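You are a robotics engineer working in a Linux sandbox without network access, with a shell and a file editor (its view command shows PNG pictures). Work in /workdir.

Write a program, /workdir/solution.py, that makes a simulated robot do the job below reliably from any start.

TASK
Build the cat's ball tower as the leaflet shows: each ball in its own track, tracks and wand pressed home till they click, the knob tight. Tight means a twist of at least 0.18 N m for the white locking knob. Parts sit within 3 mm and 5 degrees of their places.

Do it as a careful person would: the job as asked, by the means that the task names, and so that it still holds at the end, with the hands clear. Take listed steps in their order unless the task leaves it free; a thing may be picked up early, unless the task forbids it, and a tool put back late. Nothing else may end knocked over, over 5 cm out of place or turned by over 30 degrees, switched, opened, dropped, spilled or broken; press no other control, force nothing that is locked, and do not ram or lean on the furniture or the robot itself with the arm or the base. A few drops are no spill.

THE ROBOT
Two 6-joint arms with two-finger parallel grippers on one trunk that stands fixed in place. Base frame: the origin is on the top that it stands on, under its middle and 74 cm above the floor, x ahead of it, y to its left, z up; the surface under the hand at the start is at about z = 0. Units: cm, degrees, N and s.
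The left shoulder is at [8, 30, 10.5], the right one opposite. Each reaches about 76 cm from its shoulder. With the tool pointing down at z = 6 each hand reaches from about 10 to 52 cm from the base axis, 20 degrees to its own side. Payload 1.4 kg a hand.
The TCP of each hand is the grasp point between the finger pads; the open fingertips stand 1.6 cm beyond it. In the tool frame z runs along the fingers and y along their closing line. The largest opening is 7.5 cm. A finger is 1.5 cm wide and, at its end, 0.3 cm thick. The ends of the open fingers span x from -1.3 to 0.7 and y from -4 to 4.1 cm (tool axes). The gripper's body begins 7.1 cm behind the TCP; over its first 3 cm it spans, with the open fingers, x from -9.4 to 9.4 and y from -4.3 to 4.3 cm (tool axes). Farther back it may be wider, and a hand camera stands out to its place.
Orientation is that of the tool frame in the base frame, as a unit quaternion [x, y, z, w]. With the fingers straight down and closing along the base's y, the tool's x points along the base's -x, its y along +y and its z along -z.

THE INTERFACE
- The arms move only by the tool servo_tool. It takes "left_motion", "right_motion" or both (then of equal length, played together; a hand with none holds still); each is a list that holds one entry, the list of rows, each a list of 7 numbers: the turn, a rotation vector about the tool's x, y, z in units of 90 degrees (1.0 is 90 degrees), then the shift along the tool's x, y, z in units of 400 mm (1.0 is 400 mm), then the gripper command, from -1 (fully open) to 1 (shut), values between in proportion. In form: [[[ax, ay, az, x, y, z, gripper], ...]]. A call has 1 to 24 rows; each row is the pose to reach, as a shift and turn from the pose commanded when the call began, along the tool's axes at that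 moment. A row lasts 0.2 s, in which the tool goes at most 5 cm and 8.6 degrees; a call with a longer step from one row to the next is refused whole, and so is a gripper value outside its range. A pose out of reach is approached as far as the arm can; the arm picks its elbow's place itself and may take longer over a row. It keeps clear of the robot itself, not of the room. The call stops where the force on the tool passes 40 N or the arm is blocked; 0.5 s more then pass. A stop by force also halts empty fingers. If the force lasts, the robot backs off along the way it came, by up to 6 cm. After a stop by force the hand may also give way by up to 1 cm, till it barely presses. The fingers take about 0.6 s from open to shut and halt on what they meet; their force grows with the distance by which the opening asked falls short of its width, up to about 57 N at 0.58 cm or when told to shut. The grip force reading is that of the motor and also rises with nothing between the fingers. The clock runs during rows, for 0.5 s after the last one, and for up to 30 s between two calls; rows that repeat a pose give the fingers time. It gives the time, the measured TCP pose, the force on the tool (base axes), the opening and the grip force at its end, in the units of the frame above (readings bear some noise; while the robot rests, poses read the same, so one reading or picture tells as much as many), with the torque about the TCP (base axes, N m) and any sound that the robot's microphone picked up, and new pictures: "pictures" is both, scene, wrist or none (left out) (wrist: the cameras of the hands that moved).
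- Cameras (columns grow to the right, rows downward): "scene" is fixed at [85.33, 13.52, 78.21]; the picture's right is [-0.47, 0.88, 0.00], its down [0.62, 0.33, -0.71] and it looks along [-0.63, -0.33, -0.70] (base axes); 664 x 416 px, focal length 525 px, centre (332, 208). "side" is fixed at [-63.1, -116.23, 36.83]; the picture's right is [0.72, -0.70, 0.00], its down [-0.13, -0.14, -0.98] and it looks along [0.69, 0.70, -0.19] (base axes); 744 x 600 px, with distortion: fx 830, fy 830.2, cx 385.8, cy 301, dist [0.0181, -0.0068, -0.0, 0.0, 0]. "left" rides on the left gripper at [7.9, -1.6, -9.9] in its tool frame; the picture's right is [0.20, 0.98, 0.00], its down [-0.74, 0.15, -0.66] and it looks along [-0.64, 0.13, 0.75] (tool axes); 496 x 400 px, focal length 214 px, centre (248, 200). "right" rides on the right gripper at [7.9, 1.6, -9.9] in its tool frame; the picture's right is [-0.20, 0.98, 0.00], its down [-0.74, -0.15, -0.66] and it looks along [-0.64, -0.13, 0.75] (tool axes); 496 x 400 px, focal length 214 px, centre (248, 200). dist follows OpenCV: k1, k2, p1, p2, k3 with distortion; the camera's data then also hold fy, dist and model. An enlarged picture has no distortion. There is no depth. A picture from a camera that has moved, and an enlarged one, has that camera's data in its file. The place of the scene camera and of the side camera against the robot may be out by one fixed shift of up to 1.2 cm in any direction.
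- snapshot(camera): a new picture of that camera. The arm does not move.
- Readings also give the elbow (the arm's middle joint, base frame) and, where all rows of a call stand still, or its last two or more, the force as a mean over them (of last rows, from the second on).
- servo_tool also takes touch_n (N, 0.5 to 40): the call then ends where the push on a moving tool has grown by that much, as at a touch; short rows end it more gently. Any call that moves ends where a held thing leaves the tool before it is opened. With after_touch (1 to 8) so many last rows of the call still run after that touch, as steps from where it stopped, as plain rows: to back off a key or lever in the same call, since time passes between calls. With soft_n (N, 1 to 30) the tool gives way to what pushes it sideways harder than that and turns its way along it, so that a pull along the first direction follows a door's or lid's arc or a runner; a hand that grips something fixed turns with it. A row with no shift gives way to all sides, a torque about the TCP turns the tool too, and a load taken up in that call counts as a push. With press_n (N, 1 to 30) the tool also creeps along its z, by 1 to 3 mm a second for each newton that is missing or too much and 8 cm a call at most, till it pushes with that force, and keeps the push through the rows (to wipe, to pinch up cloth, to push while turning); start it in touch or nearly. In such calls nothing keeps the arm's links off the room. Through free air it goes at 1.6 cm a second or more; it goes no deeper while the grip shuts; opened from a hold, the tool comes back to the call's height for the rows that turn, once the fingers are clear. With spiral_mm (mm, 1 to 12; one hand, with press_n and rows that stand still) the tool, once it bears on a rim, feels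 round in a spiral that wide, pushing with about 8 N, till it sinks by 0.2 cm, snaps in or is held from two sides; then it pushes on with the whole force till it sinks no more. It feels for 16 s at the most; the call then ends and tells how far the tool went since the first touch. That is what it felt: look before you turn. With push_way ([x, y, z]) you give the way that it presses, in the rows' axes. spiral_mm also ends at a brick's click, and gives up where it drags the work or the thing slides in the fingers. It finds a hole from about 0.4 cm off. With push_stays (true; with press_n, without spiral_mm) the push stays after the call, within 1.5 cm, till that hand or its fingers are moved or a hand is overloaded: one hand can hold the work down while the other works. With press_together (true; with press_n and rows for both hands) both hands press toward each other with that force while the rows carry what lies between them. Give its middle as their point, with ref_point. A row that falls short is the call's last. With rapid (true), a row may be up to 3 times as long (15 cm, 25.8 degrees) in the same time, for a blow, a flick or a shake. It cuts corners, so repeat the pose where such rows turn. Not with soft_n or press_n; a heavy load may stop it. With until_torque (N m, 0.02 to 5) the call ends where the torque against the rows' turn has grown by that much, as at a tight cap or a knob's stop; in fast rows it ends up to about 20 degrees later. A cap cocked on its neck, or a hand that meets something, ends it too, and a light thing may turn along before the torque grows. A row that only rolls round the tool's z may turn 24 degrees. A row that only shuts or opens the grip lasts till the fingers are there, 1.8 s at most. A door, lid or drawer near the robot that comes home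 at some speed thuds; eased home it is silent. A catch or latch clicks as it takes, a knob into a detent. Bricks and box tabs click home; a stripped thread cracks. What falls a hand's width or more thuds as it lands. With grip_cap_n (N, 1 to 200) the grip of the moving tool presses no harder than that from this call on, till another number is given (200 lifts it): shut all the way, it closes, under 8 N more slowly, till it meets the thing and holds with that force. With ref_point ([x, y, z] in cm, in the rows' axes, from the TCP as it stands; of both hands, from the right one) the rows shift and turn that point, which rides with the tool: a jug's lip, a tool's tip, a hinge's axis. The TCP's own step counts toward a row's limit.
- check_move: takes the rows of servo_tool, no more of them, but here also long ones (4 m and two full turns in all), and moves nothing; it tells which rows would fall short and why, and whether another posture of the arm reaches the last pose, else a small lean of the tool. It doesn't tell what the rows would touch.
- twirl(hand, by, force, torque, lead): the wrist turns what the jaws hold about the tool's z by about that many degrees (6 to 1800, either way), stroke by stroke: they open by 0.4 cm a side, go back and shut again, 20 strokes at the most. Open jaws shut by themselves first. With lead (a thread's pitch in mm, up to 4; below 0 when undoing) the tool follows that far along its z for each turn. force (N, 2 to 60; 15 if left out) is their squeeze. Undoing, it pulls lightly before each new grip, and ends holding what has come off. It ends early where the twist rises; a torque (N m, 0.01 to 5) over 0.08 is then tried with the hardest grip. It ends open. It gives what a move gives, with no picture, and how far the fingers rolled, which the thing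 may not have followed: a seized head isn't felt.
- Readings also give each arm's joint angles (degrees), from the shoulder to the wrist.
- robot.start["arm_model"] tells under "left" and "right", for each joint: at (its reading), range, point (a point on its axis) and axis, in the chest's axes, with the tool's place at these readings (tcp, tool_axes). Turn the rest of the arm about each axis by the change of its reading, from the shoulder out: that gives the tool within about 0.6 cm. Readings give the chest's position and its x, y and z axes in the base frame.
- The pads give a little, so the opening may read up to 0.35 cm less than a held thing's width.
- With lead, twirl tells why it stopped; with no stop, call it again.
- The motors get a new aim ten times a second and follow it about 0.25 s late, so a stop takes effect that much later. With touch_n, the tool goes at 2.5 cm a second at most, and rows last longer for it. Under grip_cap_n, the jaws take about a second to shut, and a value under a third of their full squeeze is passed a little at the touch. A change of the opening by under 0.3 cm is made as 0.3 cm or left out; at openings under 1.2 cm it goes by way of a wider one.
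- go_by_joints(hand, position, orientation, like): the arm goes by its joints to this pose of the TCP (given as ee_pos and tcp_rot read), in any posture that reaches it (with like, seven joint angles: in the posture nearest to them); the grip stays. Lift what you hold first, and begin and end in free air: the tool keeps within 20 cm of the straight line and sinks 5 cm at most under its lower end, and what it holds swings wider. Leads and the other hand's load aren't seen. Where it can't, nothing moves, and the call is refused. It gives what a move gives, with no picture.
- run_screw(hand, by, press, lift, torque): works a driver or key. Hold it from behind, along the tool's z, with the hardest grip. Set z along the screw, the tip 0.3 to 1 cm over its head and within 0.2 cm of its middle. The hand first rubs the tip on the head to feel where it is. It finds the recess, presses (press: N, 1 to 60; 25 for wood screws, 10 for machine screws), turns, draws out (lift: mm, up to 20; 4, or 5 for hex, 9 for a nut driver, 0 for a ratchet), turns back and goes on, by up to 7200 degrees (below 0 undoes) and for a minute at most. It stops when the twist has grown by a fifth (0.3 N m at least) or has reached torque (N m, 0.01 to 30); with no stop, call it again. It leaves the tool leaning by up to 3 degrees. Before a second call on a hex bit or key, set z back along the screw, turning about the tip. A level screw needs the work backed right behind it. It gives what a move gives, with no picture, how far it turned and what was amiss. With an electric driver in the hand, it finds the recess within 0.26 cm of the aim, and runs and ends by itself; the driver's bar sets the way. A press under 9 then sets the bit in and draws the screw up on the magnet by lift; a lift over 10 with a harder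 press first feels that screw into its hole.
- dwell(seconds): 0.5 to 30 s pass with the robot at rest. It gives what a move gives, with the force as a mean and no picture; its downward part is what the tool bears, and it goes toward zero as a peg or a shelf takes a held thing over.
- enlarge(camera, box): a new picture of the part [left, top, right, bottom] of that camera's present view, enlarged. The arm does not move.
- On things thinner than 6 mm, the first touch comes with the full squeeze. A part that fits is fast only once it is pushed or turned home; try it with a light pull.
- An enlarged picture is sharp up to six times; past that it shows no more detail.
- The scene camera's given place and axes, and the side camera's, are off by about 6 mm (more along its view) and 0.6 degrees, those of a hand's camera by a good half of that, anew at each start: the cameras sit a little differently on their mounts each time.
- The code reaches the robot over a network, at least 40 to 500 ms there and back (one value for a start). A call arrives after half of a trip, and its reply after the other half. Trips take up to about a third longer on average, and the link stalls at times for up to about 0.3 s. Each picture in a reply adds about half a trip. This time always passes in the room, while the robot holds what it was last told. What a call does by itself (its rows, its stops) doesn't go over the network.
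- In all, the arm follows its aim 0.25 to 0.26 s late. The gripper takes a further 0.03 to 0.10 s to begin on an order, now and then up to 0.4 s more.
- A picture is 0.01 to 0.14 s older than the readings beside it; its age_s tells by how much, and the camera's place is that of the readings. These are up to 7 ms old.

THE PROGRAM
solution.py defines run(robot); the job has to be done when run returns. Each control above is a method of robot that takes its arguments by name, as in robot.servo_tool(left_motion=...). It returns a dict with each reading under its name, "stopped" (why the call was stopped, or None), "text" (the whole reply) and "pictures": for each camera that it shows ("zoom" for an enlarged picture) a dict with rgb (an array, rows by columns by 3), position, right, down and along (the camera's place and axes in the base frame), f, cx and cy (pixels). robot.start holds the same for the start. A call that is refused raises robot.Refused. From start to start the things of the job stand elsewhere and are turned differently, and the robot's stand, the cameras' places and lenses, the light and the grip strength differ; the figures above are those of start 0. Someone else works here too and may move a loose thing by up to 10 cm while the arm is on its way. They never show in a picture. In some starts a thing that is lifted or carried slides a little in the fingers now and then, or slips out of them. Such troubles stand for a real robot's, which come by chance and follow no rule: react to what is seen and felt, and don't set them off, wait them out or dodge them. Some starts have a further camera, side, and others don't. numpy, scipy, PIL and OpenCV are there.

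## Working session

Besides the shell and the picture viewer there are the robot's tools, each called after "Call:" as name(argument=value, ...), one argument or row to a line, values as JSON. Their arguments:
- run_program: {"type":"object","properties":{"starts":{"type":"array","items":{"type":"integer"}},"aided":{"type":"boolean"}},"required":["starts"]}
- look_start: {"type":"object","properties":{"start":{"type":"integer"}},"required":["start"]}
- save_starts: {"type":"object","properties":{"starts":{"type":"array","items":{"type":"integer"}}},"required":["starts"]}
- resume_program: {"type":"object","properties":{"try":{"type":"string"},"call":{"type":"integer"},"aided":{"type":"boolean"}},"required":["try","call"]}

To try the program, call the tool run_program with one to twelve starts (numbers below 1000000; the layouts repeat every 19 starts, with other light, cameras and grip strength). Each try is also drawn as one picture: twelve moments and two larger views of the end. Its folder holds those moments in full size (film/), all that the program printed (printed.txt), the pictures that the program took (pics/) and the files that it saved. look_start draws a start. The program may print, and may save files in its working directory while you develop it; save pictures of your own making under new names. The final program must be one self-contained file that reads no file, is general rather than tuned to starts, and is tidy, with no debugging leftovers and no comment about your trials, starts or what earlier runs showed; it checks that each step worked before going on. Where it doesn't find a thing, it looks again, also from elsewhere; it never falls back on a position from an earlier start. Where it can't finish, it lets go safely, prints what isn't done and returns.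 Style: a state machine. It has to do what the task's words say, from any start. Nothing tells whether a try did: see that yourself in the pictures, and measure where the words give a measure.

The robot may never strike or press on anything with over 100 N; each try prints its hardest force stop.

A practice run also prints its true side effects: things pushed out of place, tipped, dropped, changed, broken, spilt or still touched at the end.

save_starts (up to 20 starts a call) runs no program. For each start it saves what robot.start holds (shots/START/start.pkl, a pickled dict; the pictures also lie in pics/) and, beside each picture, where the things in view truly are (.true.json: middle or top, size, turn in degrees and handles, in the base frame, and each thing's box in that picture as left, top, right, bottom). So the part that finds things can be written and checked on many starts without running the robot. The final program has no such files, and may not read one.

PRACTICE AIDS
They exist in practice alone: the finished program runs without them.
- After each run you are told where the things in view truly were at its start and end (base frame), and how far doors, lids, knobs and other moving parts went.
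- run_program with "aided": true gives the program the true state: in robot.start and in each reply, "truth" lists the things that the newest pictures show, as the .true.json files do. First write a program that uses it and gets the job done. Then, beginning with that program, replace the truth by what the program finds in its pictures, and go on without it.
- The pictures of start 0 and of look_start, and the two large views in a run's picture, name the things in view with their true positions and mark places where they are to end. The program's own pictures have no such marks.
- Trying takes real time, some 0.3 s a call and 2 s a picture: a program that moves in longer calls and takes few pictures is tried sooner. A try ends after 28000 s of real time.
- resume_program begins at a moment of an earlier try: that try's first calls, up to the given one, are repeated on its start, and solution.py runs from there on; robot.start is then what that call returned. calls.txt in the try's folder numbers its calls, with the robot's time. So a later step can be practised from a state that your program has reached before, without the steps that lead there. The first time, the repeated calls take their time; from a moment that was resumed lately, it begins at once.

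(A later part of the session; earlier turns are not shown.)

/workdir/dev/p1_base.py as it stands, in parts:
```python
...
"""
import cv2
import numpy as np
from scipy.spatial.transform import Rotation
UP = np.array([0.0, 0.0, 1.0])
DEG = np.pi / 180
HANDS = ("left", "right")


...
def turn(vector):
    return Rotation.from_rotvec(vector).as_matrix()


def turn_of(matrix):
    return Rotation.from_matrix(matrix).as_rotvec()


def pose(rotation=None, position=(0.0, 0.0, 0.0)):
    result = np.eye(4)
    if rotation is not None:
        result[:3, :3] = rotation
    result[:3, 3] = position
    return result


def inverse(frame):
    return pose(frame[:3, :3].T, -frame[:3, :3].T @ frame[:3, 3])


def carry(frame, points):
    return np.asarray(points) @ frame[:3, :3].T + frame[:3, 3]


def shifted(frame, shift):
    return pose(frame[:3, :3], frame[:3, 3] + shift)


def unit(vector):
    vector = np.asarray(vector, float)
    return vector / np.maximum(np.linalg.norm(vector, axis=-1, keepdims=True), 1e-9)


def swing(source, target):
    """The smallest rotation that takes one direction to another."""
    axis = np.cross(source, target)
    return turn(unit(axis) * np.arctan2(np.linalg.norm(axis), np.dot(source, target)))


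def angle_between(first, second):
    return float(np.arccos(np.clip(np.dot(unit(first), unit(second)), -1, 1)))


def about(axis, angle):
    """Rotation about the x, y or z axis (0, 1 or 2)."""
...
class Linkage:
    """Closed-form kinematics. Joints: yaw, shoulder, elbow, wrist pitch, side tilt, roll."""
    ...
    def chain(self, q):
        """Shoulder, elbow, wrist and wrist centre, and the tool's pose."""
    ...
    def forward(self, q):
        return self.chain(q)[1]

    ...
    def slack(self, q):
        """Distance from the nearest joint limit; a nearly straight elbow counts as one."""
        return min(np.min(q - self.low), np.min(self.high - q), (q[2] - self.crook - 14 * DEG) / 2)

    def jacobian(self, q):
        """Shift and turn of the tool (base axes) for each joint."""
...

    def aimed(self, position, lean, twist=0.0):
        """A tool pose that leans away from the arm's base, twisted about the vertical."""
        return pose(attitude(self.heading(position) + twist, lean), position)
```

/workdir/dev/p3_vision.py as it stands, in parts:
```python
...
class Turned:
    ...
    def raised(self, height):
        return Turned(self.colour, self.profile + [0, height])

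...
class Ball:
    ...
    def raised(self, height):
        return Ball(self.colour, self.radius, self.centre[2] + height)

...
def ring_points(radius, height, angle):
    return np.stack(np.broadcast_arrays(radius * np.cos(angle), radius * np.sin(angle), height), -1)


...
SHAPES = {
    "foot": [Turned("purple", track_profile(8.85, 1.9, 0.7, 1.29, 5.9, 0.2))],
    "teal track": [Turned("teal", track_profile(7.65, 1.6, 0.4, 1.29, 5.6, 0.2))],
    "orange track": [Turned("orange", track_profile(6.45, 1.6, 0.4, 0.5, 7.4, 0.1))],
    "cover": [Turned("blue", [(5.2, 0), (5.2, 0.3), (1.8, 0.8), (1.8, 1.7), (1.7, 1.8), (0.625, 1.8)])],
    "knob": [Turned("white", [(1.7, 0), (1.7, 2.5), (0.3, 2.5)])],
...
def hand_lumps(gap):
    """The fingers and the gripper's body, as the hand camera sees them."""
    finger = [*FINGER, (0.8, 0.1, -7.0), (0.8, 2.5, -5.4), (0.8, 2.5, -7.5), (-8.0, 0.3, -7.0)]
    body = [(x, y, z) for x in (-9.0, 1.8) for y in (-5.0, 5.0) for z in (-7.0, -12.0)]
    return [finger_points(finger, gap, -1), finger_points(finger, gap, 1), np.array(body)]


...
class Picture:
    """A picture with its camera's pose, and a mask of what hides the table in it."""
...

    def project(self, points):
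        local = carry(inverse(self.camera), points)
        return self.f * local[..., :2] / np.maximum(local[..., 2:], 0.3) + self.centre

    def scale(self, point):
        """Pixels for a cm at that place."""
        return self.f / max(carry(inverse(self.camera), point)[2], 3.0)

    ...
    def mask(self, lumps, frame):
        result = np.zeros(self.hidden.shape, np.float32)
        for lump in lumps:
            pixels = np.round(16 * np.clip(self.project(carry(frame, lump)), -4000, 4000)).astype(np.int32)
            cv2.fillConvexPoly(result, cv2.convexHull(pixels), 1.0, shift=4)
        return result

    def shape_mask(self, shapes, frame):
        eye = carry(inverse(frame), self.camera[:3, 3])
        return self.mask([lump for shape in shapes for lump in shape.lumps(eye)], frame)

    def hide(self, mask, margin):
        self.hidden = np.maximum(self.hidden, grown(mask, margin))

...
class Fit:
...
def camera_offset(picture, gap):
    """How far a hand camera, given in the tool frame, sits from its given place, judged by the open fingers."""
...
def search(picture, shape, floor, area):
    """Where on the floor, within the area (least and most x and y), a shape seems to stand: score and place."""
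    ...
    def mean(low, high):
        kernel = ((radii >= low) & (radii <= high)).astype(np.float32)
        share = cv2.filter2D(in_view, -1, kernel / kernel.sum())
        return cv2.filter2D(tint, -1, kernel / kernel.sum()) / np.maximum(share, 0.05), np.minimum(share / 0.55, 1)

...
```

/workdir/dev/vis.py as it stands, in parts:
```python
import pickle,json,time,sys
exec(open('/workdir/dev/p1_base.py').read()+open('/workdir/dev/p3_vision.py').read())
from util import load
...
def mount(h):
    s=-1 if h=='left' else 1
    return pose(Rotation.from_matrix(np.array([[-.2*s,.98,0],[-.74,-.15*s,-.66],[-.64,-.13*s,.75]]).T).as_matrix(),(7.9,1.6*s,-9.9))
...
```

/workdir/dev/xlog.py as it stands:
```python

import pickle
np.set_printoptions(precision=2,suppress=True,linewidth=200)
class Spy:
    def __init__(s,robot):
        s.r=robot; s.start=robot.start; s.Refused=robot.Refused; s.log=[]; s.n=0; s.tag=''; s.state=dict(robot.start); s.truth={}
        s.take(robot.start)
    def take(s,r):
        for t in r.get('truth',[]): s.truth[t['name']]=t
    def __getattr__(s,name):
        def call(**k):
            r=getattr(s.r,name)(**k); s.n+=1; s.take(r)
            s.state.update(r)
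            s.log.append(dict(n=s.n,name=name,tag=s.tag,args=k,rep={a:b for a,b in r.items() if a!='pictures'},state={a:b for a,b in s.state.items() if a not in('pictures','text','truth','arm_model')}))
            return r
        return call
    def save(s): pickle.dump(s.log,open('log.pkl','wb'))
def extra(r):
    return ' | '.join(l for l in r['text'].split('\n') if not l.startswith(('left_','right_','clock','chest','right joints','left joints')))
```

```bash
cd /workdir/dev; cat > p4_arm.py <<'E'


# ---------------------------------------------------------------- one arm

class Arm:
    """One hand and its camera. Poses given to it and by it are true ones, as far as it has learnt its errors."""

    def __init__(self, robot, hand):
        self.robot, self.hand = robot, hand
        self.link = Linkage(robot.start["arm_model"][hand], np.array(robot.start["chest position"]))
        self.band = np.radians([0.33, 0.72, 0.83, 0.63, 0.53, 0.45])
        self.lag = np.zeros(6)
        self.opening = WIDE_OPEN
        self.errors = np.zeros(15)
        self.doubt = np.diag(np.r_[np.radians([1, 1, 1, 1.5, 1.5, 1, 1, 1, 1, 1, 0.5, 0.5, 0.3, 0.3]), 0.3] ** 2)
        self.heard = []
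        self.note(robot.start)
        self.lens = Picture(robot.start["pictures"][hand])
        self.given_mount = self.mount = inverse(self.frame) @ self.lens.camera

    # -- what the arm knows of itself

    def note(self, reply):
        def value(name):
            return reply[f"{self.hand}_{name}"]
        self.joints = self.link.solve(pose(Rotation.from_quat(value("tcp_rot")).as_matrix(), value("ee_pos")))
        self.gap, self.force = value("finger_gap"), np.array(value("ft_force"))
        if reply.get("heard"):
            self.heard.append(str(reply["heard"]))
        return reply

    def error_model(self, q):
        """Shift and turn of the tool for each error: joint offsets, sag, a tilted base, and a local rest."""
        slopes, frame = self.link.jacobian(q), self.link.forward(q)
        weight = np.cross(frame[:3, 2], 15 * UP) @ slopes[3:] - slopes[2]
        reach = frame[:3, 3] - np.r_[self.link.base, 0.0]
        base = np.array([np.r_[np.cross(axis, reach), axis] for axis in np.eye(3)[:2]]).T
        local = np.zeros((6, 3))
        local[3:, :2], local[2, 2] = about(2, q[0])[:, :2], 1
        return np.hstack([slopes, slopes[:, 1:5] * weight[1:5] / 25, base, local])

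    def true_pose(self, q):
        frame, error = self.link.forward(q), self.error_model(q) @ self.errors
        return pose(turn(error[3:]) @ frame[:3, :3], frame[:3, 3] + error[:3])

    @property
    def frame(self):
        return self.true_pose(self.joints)

    def solve(self, frame):
        q = self.link.solve(frame)
        for _ in range(2):
            error = self.error_model(q) @ self.errors
            q = self.link.solve(pose(turn(-error[3:]) @ frame[:3, :3], frame[:3, 3] - error[:3]))
        return q

    def learn(self, picture, frame, floor, floor_doubt):
        """Learns from a thing that stands level on a known floor. Gives its corrected place, or None if it can't be so."""
        model = self.error_model(picture.joints)
        moves = model[:3] + np.cross(model[3:].T, frame[:3, 3] - picture.tool[:3, 3]).T
        slopes = np.vstack([moves[2], np.cross(model[3:].T, frame[:3, 2]).T[:2]])
        misfit = np.array([floor - frame[2, 3], -frame[0, 2], -frame[1, 2]])
        doubt = self.doubt + np.diag(np.r_[np.zeros(12), 0.2 * DEG, 0.2 * DEG, 0.06] ** 2)
        spread = slopes @ doubt @ slopes.T + np.diag([floor_doubt, 0.25 * DEG, 0.25 * DEG]) ** 2
        if misfit @ np.linalg.solve(spread, misfit) > 30:
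            return None
        gain = doubt @ slopes.T @ np.linalg.inv(spread)
        self.errors, self.doubt = self.errors + gain @ misfit, doubt - gain @ slopes @ doubt
        self.locate(picture)
        return frame[:3, 3] + moves @ gain @ misfit

    # -- looking

    def locate(self, picture):
        picture.tool = self.true_pose(picture.joints)
        picture.camera = picture.tool @ self.mount

    def picture(self, data):
        picture = Picture(data)
        picture.joints = self.link.solve(picture.camera @ inverse(self.given_mount))
        self.locate(picture)
        picture.hide(picture.mask(hand_lumps(self.gap), picture.tool), 2 + picture.f / 120)
        return picture

    def look(self, points=None):
        """A picture of the whole view, or an enlarged one of the part that holds the points."""
        if points is None:
            return self.picture(self.robot.snapshot(camera=self.hand)["pictures"][self.hand])
        self.lens.camera = self.frame @ self.mount
        pixels, size = self.lens.project(points), np.array(self.lens.hidden.shape[::-1])
        low, high = np.clip(pixels.min(0), 0, size), np.clip(pixels.max(0), 0, size)
        half = size * np.clip(((high - low) / size).max(), 0.25, 1) / 2
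        middle = np.clip((low + high) / 2, half, size - half)
        box = [int(v) for v in (*(middle - half), *(middle + half))]
        return self.picture(self.robot.enlarge(camera=self.hand, box=box)["pictures"]["zoom"])

    def find_mount(self, pictures):
        """Finds the camera's true place from the open fingers, which stand out in the mean of several pictures."""
        self.lens.blend(pictures)
        self.lens.camera = self.given_mount
        self.mount = shifted(self.given_mount, camera_offset(self.lens, self.gap))

    # -- moving

    def send(self, commands, opening, **options):
        """Plays joint commands, the first of which is in force now. Long steps are split."""
        frames = [self.link.forward(commands[0])]
        for first, second in zip(commands, commands[1:]):
            step = inverse(frames[-1]) @ self.link.forward(second)
            count = 1 + int(max(np.linalg.norm(step[:3, 3]) / 4.5, np.linalg.norm(turn_of(step[:3, :3])) / (7.5 * DEG)))
            frames += [self.link.forward(q) for q in np.linspace(first, second, count + 1)[1:]]
        self.opening = opening
        for begin in range(0, len(frames) - 1, 24):
            steps = [inverse(frames[begin]) @ frame for frame in frames[begin + 1:begin + 25]]
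            rows = [[float(v) for v in (*turn_of(step[:3, :3]) / (90 * DEG), *step[:3, 3] / 40, 1 - 2 * opening / WIDE_OPEN)]
                    for step in steps]
            reply = self.note(self.robot.servo_tool(**{f"{self.hand}_motion": [rows]}, **options))
            if reply["stopped"]:
                self.lag = np.zeros(6)
                break
        return reply

    def follow(self, frames, opening=None, rest=2, **options):
        """Goes through the poses. A joint trails its command by a dead band, so the command leads by as much."""
        anchor, commands = self.joints, [self.joints + self.lag]
        for frame in frames:
            change = self.solve(frame) - anchor
            moves = np.abs(change) > np.where(change * self.lag > 0, 0.02, 0.12) * DEG
            anchor, self.lag = anchor + moves * change, np.where(moves, np.sign(change) * self.band, self.lag)
            commands.append(anchor + self.lag)
        return self.send(commands + commands[-1:] * rest, self.opening if opening is None else opening, **options)

    def line(self, start, goal, pace):
        """Poses from one to the other, round the arm's base, a pace (cm) apart."""
        ends = []
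        for frame in (start, goal):
            heading = self.link.heading(frame[:3, 3])
            ends += [np.array([heading, self.link.radius(frame[:3, 3]), frame[2, 3]]), about(2, -heading) @ frame[:3, :3]]
        first, first_attitude, last, last_attitude = ends
        change, twist = last - first, turn_of(first_attitude.T @ last_attitude)
        length = max(np.linalg.norm(change * [max(first[1], last[1]), 1, 1]), 25 * np.linalg.norm(twist))
        frames = []
        for share in np.linspace(0, 1, 2 + int(length / pace))[1:]:
            heading, radius, height = first + share * change
            frames.append(pose(about(2, heading) @ first_attitude @ turn(share * twist), self.link.point(heading, radius, height)))
        return frames

    def go(self, goal, pace=2.0, **options):
        return self.follow(self.line(self.frame, goal, pace), **options)

    def settle(self, goal, pace=1.0, within=0.12, **options):
        for _ in range(3):
            reply = self.go(goal, pace, **options)
            if reply["stopped"] or np.linalg.norm(self.frame[:3, 3] - goal[:3, 3]) < within:
                break
        return reply

    def grip(self, opening, rows=4, **options):
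        return self.send([self.joints + self.lag] * (rows + 1), opening, **options)

    # -- what it can reach

    def ease(self, frame):
        """How easily the arm takes a pose, in degrees: below zero it can't, or its camera comes too near its shoulder."""
        q = self.solve(frame)
        shoulder, elbow = self.link.chain(q)[0][:2]
        room = np.inf
        for point in carry(frame, [self.given_mount[:3, 3], (0, 0, 0)]):
            along = np.clip(np.dot(point - shoulder, unit(elbow - shoulder)), -self.link.shoulder_up, self.link.upper)
            nearest = shoulder + along * (unit(elbow - shoulder) if along > 0 else UP)
            room = min(room, np.linalg.norm(point - nearest) - 8.5)
        return min(self.link.slack(q) / DEG - 1.5, 3 * room)

    def leaned(self, frame):
        """The pose, leaning out as much more as the arm needs to take it; None if that doesn't help."""
        across = about(2, self.link.heading(frame[:3, 3]))[:, 1]
        for lean in np.arange(0, 60, 3) * DEG:
            trial = pose(turn(-lean * across) @ frame[:3, :3], frame[:3, 3])
            if self.ease(trial) > 0.5:
                return trial
        return None
E
python - <<'E'
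s=open('/workdir/dev/p1_base.py').read()
s=s.replace('''    def aimed(self''','''    def point(self, heading, radius, height):
        return np.r_[self.base + radius * np.array([np.cos(heading), np.sin(heading)]), height]

    def aimed(self''')
s=s.replace('HANDS = ("left", "right")','HANDS = ("left", "right")\nWIDE_OPEN = 7.5')
s=s.replace("import cv2\n","from collections import namedtuple\n\nimport cv2\n")
open('/workdir/dev/p1_base.py','w').write(s)
s=open('/workdir/dev/p3_vision.py').read()
s=s.replace('''    def project(self, points):''','''    def blend(self, pictures):
        self.rgb = np.mean([picture.rgb for picture in pictures], 0)
        self.hsv = cv2.cvtColor(self.rgb, cv2.COLOR_RGB2HSV)

    def project(self, points):''')
open('/workdir/dev/p3_vision.py','w').write(s)
E
cat > p5_job.py <<'E'


# ---------------------------------------------------------------- the parts

# pad: the point in the tool frame that takes the part's axis at 'height'. width: what the fingers meet there.
# level: the height of the part's underside in the finished tower. leans: how far the hand may lean, in degrees.
Part = namedtuple("Part", "pad height width squeeze level leans")
PARTS = {
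    "yellow ball": Part((-0.15, 0, 0.8), 1.75, 3.5, 30, 0.7, (0, 20)),
    "teal track": Part((-0.2, 0, 0.4), 3.2, 4.2, 60, 4.9, (0, 30)),
    "pink ball": Part((-0.15, 0, 0.8), 1.75, 3.5, 30, 5.3, (0, 20)),
    "orange track": Part((-0.2, 0, 0.4), 3.2, 4.2, 60, 9.5, (0, 30)),
    "green ball": Part((-0.15, 0, 0.8), 1.75, 3.5, 30, 9.9, (0, 20)),
    "cover": Part((-0.1, 0, 1.0), 1.45, 3.6, 40, 14.1, (0, 36)),
    "knob": Part((-0.15, 0, 0.6), 1.6, 3.4, 40, 15.9, (0, 40)),
    "wand": Part((-0.25, 0, 0.4), 7.8, 2.4, 60, 17.4, (0, 55)),
}
CHANNELS = {"yellow ball": 6.8, "pink ball": 5.6, "green ball": 4.4}
TABLE = ((8.0, 44.5), (-74.0, 66.0))
TRAY_FLOOR = 0.4
LOOSE_TOP = 9.8

HAND_POINTS = np.array([(x, side * y, z) for side in (-1, 1) for x, y, z in (
    (0.6, 3.0, 1.5), (-0.6, 3.0, 1.3), (0.6, 4.2, -1.5), (-3.0, 3.3, -1.5), (0.7, 5.4, -5.0), (-5.0, 3.5, -4.0), (-9.0, 4.3, -7.0),
    (1.5, 4.3, -7.1), (-3.5, 0.0, -7.1), (1.5, 0.0, -7.1), (5.5, 2.5, -8.0), (9.4, 3.5, -7.5), (9.4, 0.0, -7.5), (10.0, 2.5, -12.0))])


class Trouble(Exception):
    """A step did not work. It names the state that deals with it."""

    def __init__(self, reason, state):
        super().__init__(reason)
        self.state = state


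def cage(shapes, frame, margin=0.0):
    """Points round the shapes at their top and bottom."""
    angles = np.arange(16) * np.pi / 8
    rings = []
    for shape in shapes:
        tiers = [(shape.radius, shape.bottom), (shape.radius, shape.top)] if isinstance(shape, Ball) else shape.profile
        rings += [ring_points(radius + margin, height + k * margin / 2, angles) for radius, height in tiers for k in (-1, 1)]
    return carry(frame, np.vstack(rings))


def collides(points, shapes, place, margin):
    radius, height = np.hypot(*(points[:, :2] - place[:2]).T), points[:, 2] - place[2]
    tiers = np.vstack([[(shape.radius, shape.top)] if isinstance(shape, Ball) else shape.profile for shape in shapes])
    return bool(((radius[:, None] < tiers[:, 0] + margin) & (height[:, None] < tiers[:, 1] + min(margin, 1.2))).any())


# ---------------------------------------------------------------- the job

class Job:
    def __init__(self, robot):
        self.robot = robot
        self.arms = {hand: Arm(robot, hand) for hand in HANDS}
        self.arm = self.arms["right"]
        self.places, self.built = {}, []
        self.name, self.held = None, None
        self.lean = self.twist = 0.0

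    # -- the scene

    def shapes(self, name):
        """A thing's shapes; the foot carries all that is built on it but the balls."""
        if name != "foot":
            return SHAPES[name]
        return SHAPES[name] + [shape.raised(PARTS[part].level) for part in self.built if part not in CHANNELS for shape in SHAPES[part]]

    def floor(self, name):
        return {"foot": 0.0, "wand": TRAY_FLOOR + 0.3}.get(name, TRAY_FLOOR)

    def seek(self, picture, name, near=None, within=0.0):
        """A rough place for the thing, from its colour alone, and a score."""
        area = TABLE if near is None else [(middle - within, middle + within) for middle in near[:2]]
        shape = [shape for shape in self.shapes(name) if name != "foot" or shape.radius > 5][-1]
        return search(picture, shape, self.floor(name), area)

    def measure(self, arm, picture, name, rough, doubt=1.0):
        """The thing's place from its edges, or None. Large things also show the arm its errors."""
        shapes = self.shapes(name)
        large = shapes[0].radius > 5
        fit = Fit(picture, shapes, pose(None, rough), (doubt, 0.7, 2 * DEG) if large else (doubt, 0.3, 0.3 * DEG))
        if fit.support < 0.3 or fit.seen < 0.3 or (fit.colour < 0.55 and name != "knob"):
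            return None
        if large and fit.seen > 0.55 and fit.support > 0.4:
            return arm.learn(picture, fit.frame, self.floor(name), 0.08 if name == "foot" else 0.2)
        return fit.place

    def sight(self, name):
        """Looks where the thing was last, then all round that place. Tells how far it has moved; None if it isn't seen."""
        arm, last = self.arm, self.places[name]
        picture = self.look(cage(self.shapes(name), pose(None, last), 1.5))
        score, rough = self.seek(picture, name, last, 2.0)
        place = self.measure(arm, picture, name, rough) if score > 0.3 else None
        if place is None:
            score, place = self.seek(self.look(), name, last, 14.0)
            if score < 0.4:
                return None
            self.places[name] = place
            return np.inf
        self.places[name] = place
        return np.linalg.norm(place[:2] - last[:2])

    def look(self, points=None):
        """A picture by the working hand, in which what it holds counts as hiding the rest."""
        picture = self.arm.look(points)
        if self.held is not None:
            picture.hide(picture.shape_mask(SHAPES[self.name], picture.tool @ self.held), 0.4 * picture.scale(picture.tool[:3, 3]))
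        return picture

    # -- getting about

    def envelope(self, arm, frame):
        points = HAND_POINTS
        if self.held is not None and arm is self.arm:
            points = np.vstack([points, cage(SHAPES[self.name], self.held)[::2]])
        return carry(frame, points)

    def obstructed(self, points, margin, spare=()):
        in_hand = [self.name] if self.held is not None else []
        return any(collides(points, self.shapes(name), place, margin)
                   for name, place in self.places.items() if name not in (*spare, *in_hand))

    def travel(self, arm, goal, **options):
        """Up, over everything, and down to the goal."""
        start = arm.frame
        if np.linalg.norm(start[:2, 3] - goal[:2, 3]) < 2.5 and angle_between(start[:3, 2], goal[:3, 2]) < 12 * DEG:
            return arm.go(goal, 1.5, **options)
        for height in max(start[2, 3], goal[2, 3]) + np.arange(0, 30, 1.5):
            tops = [arm.leaned(shifted(frame, (height - frame[2, 3]) * UP)) for frame in (start, goal)]
            if tops[0] is None or tops[1] is None:
                continue
            across = arm.line(*tops, 2.5)
            swept = np.vstack([self.envelope(arm, frame) for frame in [tops[0], *across]])
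            tower = "foot" in self.places and collides(swept, self.shapes("foot"), self.places["foot"], 8.0)
            if swept[:, 2].min() > LOOSE_TOP + 0.8 and not tower:
                across = [frame if arm.ease(frame) > 0 or arm.leaned(frame) is None else arm.leaned(frame) for frame in across]
                return arm.follow(arm.line(start, tops[0], 1.8) + across + arm.line(tops[1], goal, 1.8), **options)
        raise Trouble("there is no clear way for the hand", "give up")

    def park(self, arm):
        heading = 70 * DEG if arm.hand == "left" else -70 * DEG
        goal = arm.link.aimed(arm.link.point(heading, 25, 17), 10 * DEG)
        if np.linalg.norm(arm.frame[:3, 3] - goal[:3, 3]) > 4:
            self.travel(arm, goal)

    # -- planning

    def hold_pose(self, arm, name, place, lean, twist=0.0):
        """The tool's pose when it holds the part upright with its underside at that place."""
        part = PARTS[name]
        return arm.link.aimed(place + part.height * UP, lean, twist) @ pose(None, -np.array(part.pad))

    def seat(self, arm, name):
        """Where the part's underside is to end. A ball goes to the far side of its channel."""
        foot = self.places["foot"]
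        return np.r_[foot[:2], PARTS[name].level] + ring_points(CHANNELS.get(name, 0.0), 0.0, arm.link.heading(foot))

    def approach_height(self, name):
        """How far over its grip the hand is clear of the part."""
        return SHAPES[name][-1].top - PARTS[name].height + 2.2

    def entry_height(self, name):
        """How far over its seat the part first touches the tower."""
        if name in CHANNELS:
            return 1.2
        return self.shapes("foot")[-1].top - PARTS[name].level

    def plan(self, name):
        """Hand, lean and twist that suit both the place where the part lies and its seat."""
        part, options = PARTS[name], []
        for arm in self.arms.values():
            for lean in np.arange(part.leans[0], part.leans[1] + 1, 2) * DEG:
                seated = self.hold_pose(arm, name, self.seat(arm, name), lean)
                ease = min(arm.ease(seated), arm.ease(shifted(seated, (self.entry_height(name) + 1.0) * UP)))
                for twist in np.radians([0, 25, -25, 50, -50]) if ease > -3 else []:
                    grasp = self.hold_pose(arm, name, self.places[name], lean, twist)
                    points = self.envelope(arm, grasp)
                    if points[4:7, 2].min() > 0 and points[:, 2][HAND_POINTS[:, 2] < -5].min() > 2.2 and not self.obstructed(points, 0.6, [name]):
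                        both = min(ease, arm.ease(grasp), arm.ease(shifted(grasp, self.approach_height(name) * UP)))
                        far = arm.link.radius(self.places[name]) + arm.link.radius(self.places["foot"])
                        options.append((min(both, 4.0) * 3 - (lean + abs(twist) / 2) / DEG / 4 - far / 8, both, arm.hand, lean, twist))
                        if both > 0:
                            break
        return max(options, default=None)

    # -- states

    def survey(self):
        """Both hands look over the table from three sides."""
        sightings = {}
        for arm in self.arms.values():
            sign, pictures = (1 if arm.hand == "left" else -1), []
            headings = sign * np.radians([0, -50, 50] if sign * arm.link.heading(arm.frame[:3, 3]) < 40 * DEG else [50, -50, 0])
            for heading in headings:
                self.travel(arm, arm.link.aimed(arm.link.point(heading, 23, 16.5), 4 * DEG))
                pictures.append(self.robot.snapshot(camera=arm.hand)["pictures"][arm.hand])
            arm.find_mount([Picture(data) for data in (*pictures, self.robot.start["pictures"][arm.hand])])
            self.park(arm)
            pictures = [arm.picture(data) for data in pictures]
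            for name in ("foot", "teal track", "orange track", *(part for part in PARTS if "track" not in part)):
                for picture in pictures:
                    score, rough = self.seek(picture, name)
                    distance = np.linalg.norm(rough - picture.camera[:3, 3])
                    if score > 0.35 and distance < 55:
                        place = self.measure(arm, picture, name, rough)
                        merit = score - distance / 100 + (place is not None)
                        sightings.setdefault(name, []).append((merit, tuple(rough if place is None else place)))
        self.places = {name: np.array(max(found)[1]) for name, found in sightings.items()}
        return "choose"

    def choose(self):
        self.name = next((name for name in PARTS if name not in self.built), None)
        if self.name is None:
            return "finish"
        _, ease, hand, self.lean, self.twist = self.plan(self.name)
        self.arm = self.arms[hand]
        for arm in self.arms.values():
            if arm is not self.arm:
                self.park(arm)
        return "approach"

    def approach(self):
        """Comes down over the part in stages, looking at each."""
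        arm, name = self.arm, self.name
        opening = min(PARTS[name].width + 2.6, WIDE_OPEN)
        clear = self.approach_height(name)
        for lift, tolerance in ((clear + 3, 2.5), (clear, 0.8), (0.0, 0.6)):
            goal = shifted(self.hold_pose(arm, name, self.places[name], self.lean, self.twist), lift * UP)
            if lift > clear:
                self.travel(arm, arm.leaned(goal), opening=opening)
            else:
                arm.settle(goal, 0.8, 0.2)
            moved = self.sight(name)
            if moved is None:
                raise Trouble(f"the {name} is not in sight", "search")
            if moved > tolerance:
                arm.go(arm.leaned(shifted(arm.frame, (clear + 3 - lift) * UP)))
                return "choose"
        return "grasp"

    def grasp(self):
        arm, name, part = self.arm, self.name, PARTS[self.name]
        goal = self.hold_pose(arm, name, self.places[name], self.lean, self.twist)
        if np.linalg.norm(goal[:3, 3] - arm.frame[:3, 3]) > 0.15:
            arm.settle(goal, 0.5, 0.15)
        self.held = inverse(arm.frame) @ pose(None, self.places[name])
        self.held[1, 3] -= carry(self.held, part.height * UP)[1]
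        arm.grip(0.0, 6, grip_cap_n=part.squeeze)
        if not self.holding():
            raise Trouble(f"the fingers missed the {name}", "let go")
        del self.places[name]
        arm.go(shifted(arm.frame, 2.5 * UP), 0.7)
        return "carry"

    def holding(self):
        return -0.55 < self.arm.gap - PARTS[self.name].width < 0.25

    def over_seat(self, lift):
        """The tool's pose that holds the part upright over its seat, as it now sits in the fingers."""
        arm, place = self.arm, self.seat(self.arm, self.name) + lift * UP
        rotation = self.hold_pose(arm, self.name, place, self.lean)[:3, :3]
        if self.name not in CHANNELS:
            rotation = swing(rotation @ self.held[:3, 2], UP) @ rotation
        return pose(rotation, place - rotation @ self.held[:3, 3])

    def inspect(self):
        """Measures the held part and the tower in one picture. Gives the part's offset from its seat."""
        arm, name, foot = self.arm, self.name, self.places["foot"]
        tower = self.shapes("foot")
        framed = tower if "track" in name or name in CHANNELS else tower[2:]
        picture = arm.look(np.vstack([cage(SHAPES[name], arm.frame @ self.held, 0.8), cage(framed, pose(None, foot), 0.6)]))
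        if name not in CHANNELS:
            fit = Fit(picture, SHAPES[name], picture.tool @ self.held, (0.4, 0.4, 2 * DEG))
            if fit.support < 0.25:
                raise Trouble(f"the {name} is not seen in the fingers", "let go")
            self.held = inverse(picture.tool) @ fit.frame
        picture.hide(picture.shape_mask(SHAPES[name], picture.tool @ self.held), 0.2 * picture.scale(picture.tool[:3, 3]))
        if "track" in name:
            fit = Fit(picture, tower, pose(None, foot), (0.8, 0.12, 0.25 * DEG))
            place = fit.place if fit.support > 0.3 and fit.colour > 0.5 else None
        else:
            place = self.measure(arm, picture, "foot", foot)
        if place is None:
            raise Trouble("the tower is not where it was", "search")
        self.places["foot"] = place
        return carry(picture.tool, self.held[:3, 3]) - self.seat(arm, name)

    def carry_over(self):
        self.travel(self.arm, self.arm.leaned(self.over_seat(self.entry_height(self.name) + 2.5)))
        self.inspect()
        return "align"

    def align(self):
        entry = self.entry_height(self.name)
        for lift in (1.0, 0.5, 0.4, 0.4, 0.4, 0.4):
            self.arm.settle(self.over_seat(entry + lift), 0.5, 0.1)
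            offset = self.inspect()
            if np.hypot(*offset[:2]) < (0.3 if self.name in CHANNELS else 0.1) and lift < 1:
                break
        return "seat"
E
cat > xdebug.py <<'E'

_Fit=Fit; SPY=[None]; FITS=[]
class Fit(_Fit):
    def __init__(s,picture,shapes,guess,spread):
        _Fit.__init__(s,picture,shapes,guess,spread)
        R=SPY[0]; p=picture
        im=np.clip(p.rgb*(1-.3*p.hidden[...,None])+p.hidden[...,None]*[30,0,0],0,255).astype(np.uint8)
        for q in p.project(carry(s.frame,s.points)):
            x,y=(q+.5).astype(int)
            if 0<=x<im.shape[1] and 0<=y<im.shape[0]: im[y,x]=(255,255,0)
        t=f'{R.n} {shapes[0].colour}{len(shapes)} sup {s.support:.2f} col {s.colour:.2f} seen {s.seen:.2f}'
        cv2.putText(im,t,(3,14),0,.45,(255,255,0)); cv2.imwrite(f'fit{len(FITS):03d}.jpg',im[:,:,::-1])
        FITS.append(dict(n=R.n,text=t,frame=s.frame,guess=guess,spread=spread,change=s.change,data=p.data,camera=p.camera,tool=getattr(p,'tool',None),hidden=np.packbits(p.hidden>0),shapes=[(x.colour,x.bottom) for x in shapes]))
        say(f'  fit{len(FITS)-1}',t,s.place,'axis',np.degrees(s.axis[:2]),'chg',s.change[:3])
_pi=Picture.__init__
def _pinit(s,d): _pi(s,d); s.data={k:v for k,v in d.items()}
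Picture.__init__=_pinit
LINES=[]
def say(*a): LINES.append(' '.join(str(x) for x in a))
def dump(R):
    R.save(); open('say.txt','w').write('\n'.join(LINES)+'\n')
    for f in FITS:
        if 'rgb' in f['data']: f['data']={k:v for k,v in f['data'].items() if k!='rgb'}
    pickle.dump(FITS,open('fits.pkl','wb'))
E
cat > x3.py <<'E'

def run(robot):
    R=Spy(robot); SPY[0]=R
    try: main(R)
    finally: dump(R)
def main(R):
    J=Job(R)
    def T(n): return [t for k,t in R.truth.items() if n in k][0]
    def tr(*ns): return [(n,T(n)['centre'],T(n)['tilt']) for n in ns]
    def show(tag,r,*ns):
        a=J.arm; P=a.frame@J.held if J.held is not None else a.frame
        say(R.n,tag,P[:3,3]-J.seat(a,J.name),np.degrees(P[:2,2]),'F',a.force,'M',r[a.hand+'_moment'],'gap',a.gap,extra(r),tr(*ns))
    J.survey(); say(J.places)
    for h,a in J.arms.items(): say(h,'mount',a.mount[:3,3]-a.given_mount[:3,3],np.degrees(a.errors[:14]),a.errors[14])
    for n in list(PARTS)[:6]:
        s='choose'
        while s!='seat':
            say(R.n,n,s); R.tag=s
            s={'choose':J.choose,'approach':J.approach,'grasp':J.grasp,'carry':J.carry_over,'align':J.align}[s]()
            if s=='approach': say('plan',J.plan(n))
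        a=J.arm; k=n.split()[0]; R.tag='seat'
        say('aligned',J.inspect(),tr(k,'foot'))
        if n in CHANNELS:
            show('low',a.go(J.over_seat(.4),.5),k); show('open',a.grip(4.3),k)
        else:
            a.heard=[]
            for z in np.arange(J.entry_height(n),-2.5,-.3):
                r=a.follow([J.over_seat(z)]) if z>-.1 or 1 else 0
                if z<-.1: r=a.follow([shifted(a.frame,[0,0,-.3])])
                show(f'down {z:.1f}',r,k,'foot')
                if r['stopped'] or a.heard or a.force[2]>(30 if 'track' in n else 10): break
            a.look(); show('open',a.grip(PARTS[n].width+1.5),k)
        J.held=None; J.built.append(n)
        a.go(a.leaned(shifted(a.frame,(J.approach_height(n)+1)*UP)),1); say('after',J.sight('foot'),tr(k,'foot'))
E
cat > mk.sh <<'E'
cd /workdir/dev; cat p1_base.py p3_vision.py p4_arm.py p5_job.py xlog.py xdebug.py $1 > ../solution.py; python -m py_compile ../solution.py
E
sh mk.sh x3.py
```

```text
(no output)
```

Call:
run_program(
  starts=[7,9],
  aided=true,
)

```text
start 7: the program crashed; ended at 116 s after 81 calls; force stops 1, the hardest at 40 N; side effects: none; picture: runs/008_start7/film.png
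truly, at the start (base frame, cm): purple track foot middle [27.8, -25.6, 3.0], turned 47.0 degrees; yellow track ball middle [20.8, -55.8, 2.2], turned -88.0 degrees; pink track ball middle [21.1, -63.8, 2.2], turned -88.0 degrees; green track ball middle [20.5, -47.8, 2.2], turned -88.0 degrees; blue track cover middle [32.9, 14.7, 1.3], turned -72.0 degrees; teal track middle [23.7, 1.7, 3.2], turned -72.0 degrees; orange track middle [34.1, -50.3, 4.1], turned -88.0 degrees; white locking knob middle [30.1, -63.5, 1.7], turned -88.0 degrees; red teaser wand middle [39.6, -63.6, 5.2], turned -88.0 degrees; ball tower leaflet middle [58.5, -29.6, 13.3], turned -91.0 degrees; purple t-shirt middle [59.2, 23.8, 4.4], its own corners (two of the hem, then the upper outer ends) [[49.8, 23.0, 0.3], [60.2, 25.6, 0.2], [51.1, 10.9, 1.2], [52.3, 29.7, 0.1]], the middle of its top edge [70.2, 20.6, 0.5], 12% lying open; white track tray middle [27.3, 6.6, 0.6], turned -72.0 degrees; grey ball tray middle [30.3, -55.4, 0.9], turned -88.0 degrees
truly, at the end (base frame, cm): purple track foot middle [27.8, -25.6, 3.0], turned 47.0 degrees; yellow track ball middle [34.5, -24.1, 2.5], turned -17.0 degrees; pink track ball middle [21.1, -63.7, 2.2], turned -88.0 degrees; green track ball middle [20.5, -47.8, 2.2], turned -88.0 degrees; blue track cover middle [32.9, 14.7, 1.3], turned -72.0 degrees; teal track middle [27.8, -25.6, 7.7], turned -123.0 degrees; orange track middle [34.1, -50.3, 4.1], turned -88.0 degrees; white locking knob middle [30.1, -63.5, 1.7], turned -88.0 degrees; red teaser wand middle [39.6, -63.6, 5.2], turned -88.0 degrees; ball tower leaflet middle [58.5, -29.6, 13.3], turned -91.0 degrees; grey ball tray middle [30.3, -55.4, 0.9], turned -88.0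 degrees; white track tray middle [27.3, 6.6, 0.6], turned -72.0 degrees
Traceback (most recent call last):
  File "solution.py", line 1042, in run
    try: main(R)
         ~~~~^^^
  File "solution.py", line 1057, in main
    s={'choose':J.choose,'approach':J.approach,'grasp':J.grasp,'carry':J.carry_over,'align':J.align}[s]()
  File "solution.py", line 910, in choose
    _, ease, hand, self.lean, self.twist = self.plan(self.name)
                                           ~~~~~~~~~^^^^^^^^^^^
  File "solution.py", line 871, in plan
    grasp = self.hold_pose(arm, name, self.places[name], lean, twist)
                                      ~~~~~~~~~~~^^^^^^
KeyError: 'pink ball'

start 9: the program crashed; ended at 270 s after 166 calls; force stops 1, the hardest at 40 N; side effects: bt ball green is still touched; picture: runs/008_start9/film.png
truly, at the start (base frame, cm): purple track foot middle [24.4, 17.8, 3.0], turned 33.0 degrees; yellow track ball middle [18.7, -15.8, 2.2], turned -82.0 degrees; pink track ball middle [19.8, -23.8, 2.2], turned -82.0 degrees; green track ball middle [17.6, -7.9, 2.2], turned -82.0 degrees; blue track cover middle [38.8, 52.0, 1.3], turned -92.0 degrees; teal track middle [25.7, 43.1, 3.2], turned -92.0 degrees; orange track middle [31.3, -9.0, 4.1], turned -82.0 degrees; white locking knob middle [28.7, -22.5, 1.7], turned -82.0 degrees; red teaser wand middle [38.2, -21.7, 5.2], turned -82.0 degrees; ball tower leaflet middle [57.2, 15.7, 13.3], turned -91.0 degrees; white track tray middle [30.8, 46.3, 0.6], turned -92.0 degrees; grey ball tray middle [28.1, -14.5, 0.9], turned -82.0 degrees; purple t-shirt middle [59.2, 63.8, 4.4], its own corners (two of the hem, then the upper outer ends) [[49.8, 63.0, 0.3],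 [60.2, 65.6, 0.2], [51.1, 50.9, 1.2], [52.3, 69.7, 0.1]], the middle of its top edge [70.2, 60.6, 0.5], 12% lying open; test frame middle [25.0, 37.8, -26.7], turned -90.0 degrees; red memory module middle [19.5, 19.7, -26.4], turned -90.0 degrees; red memory module middle [19.5, 15.7, -26.4], turned -90.0 degrees
truly, at the end (base frame, cm): purple track foot middle [24.4, 17.8, 3.0], turned 33.0 degrees; yellow track ball middle [30.1, 14.2, 2.5], turned -41.0 degrees; pink track ball middle [29.2, 14.8, 7.1], turned -40.0 degrees; green track ball middle [28.3, 15.6, 15.7], turned -42.0 degrees; blue track cover middle [38.8, 52.0, 1.3], turned -92.0 degrees; teal track middle [24.4, 17.8, 7.7], turned -161.0 degrees; orange track middle [24.4, 17.8, 13.2], turned -59.0 degrees; white locking knob middle [28.7, -22.5, 1.7], turned -82.0 degrees; red teaser wand middle [38.2, -21.7, 5.2], turned -82.0 degrees; ball tower leaflet middle [57.2, 15.7, 13.3], turned -91.0 degrees; grey ball tray middle [28.1, -14.5, 0.9], turned -82.0 degrees; white track tray middle [30.8, 46.3, 0.6], turned -92.0 degrees; red memory module middle [19.5, 15.7, -26.4], turned -90.0 degrees; red memory module middle [19.5, 19.7, -26.4], turned -90.0 degrees; beige component tray middle [25.0, 10.2, -27.6], turned -90.0 degrees
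Traceback (most recent call last):
  File "solution.py", line 1042, in run
    try: main(R)
         ~~~~^^^
  File "solution.py", line 1057, in main
    s={'choose':J.choose,'approach':J.approach,'grasp':J.grasp,'carry':J.carry_over,'align':J.align}[s]()
  File "solution.py", line 985, in carry_over
    self.inspect()
    ~~~~~~~~~~~~^^
  File "solution.py", line 979, in inspect
    raise Trouble("the tower is not where it was", "search")
<run_path>.Trouble: the tower is not where it was
```

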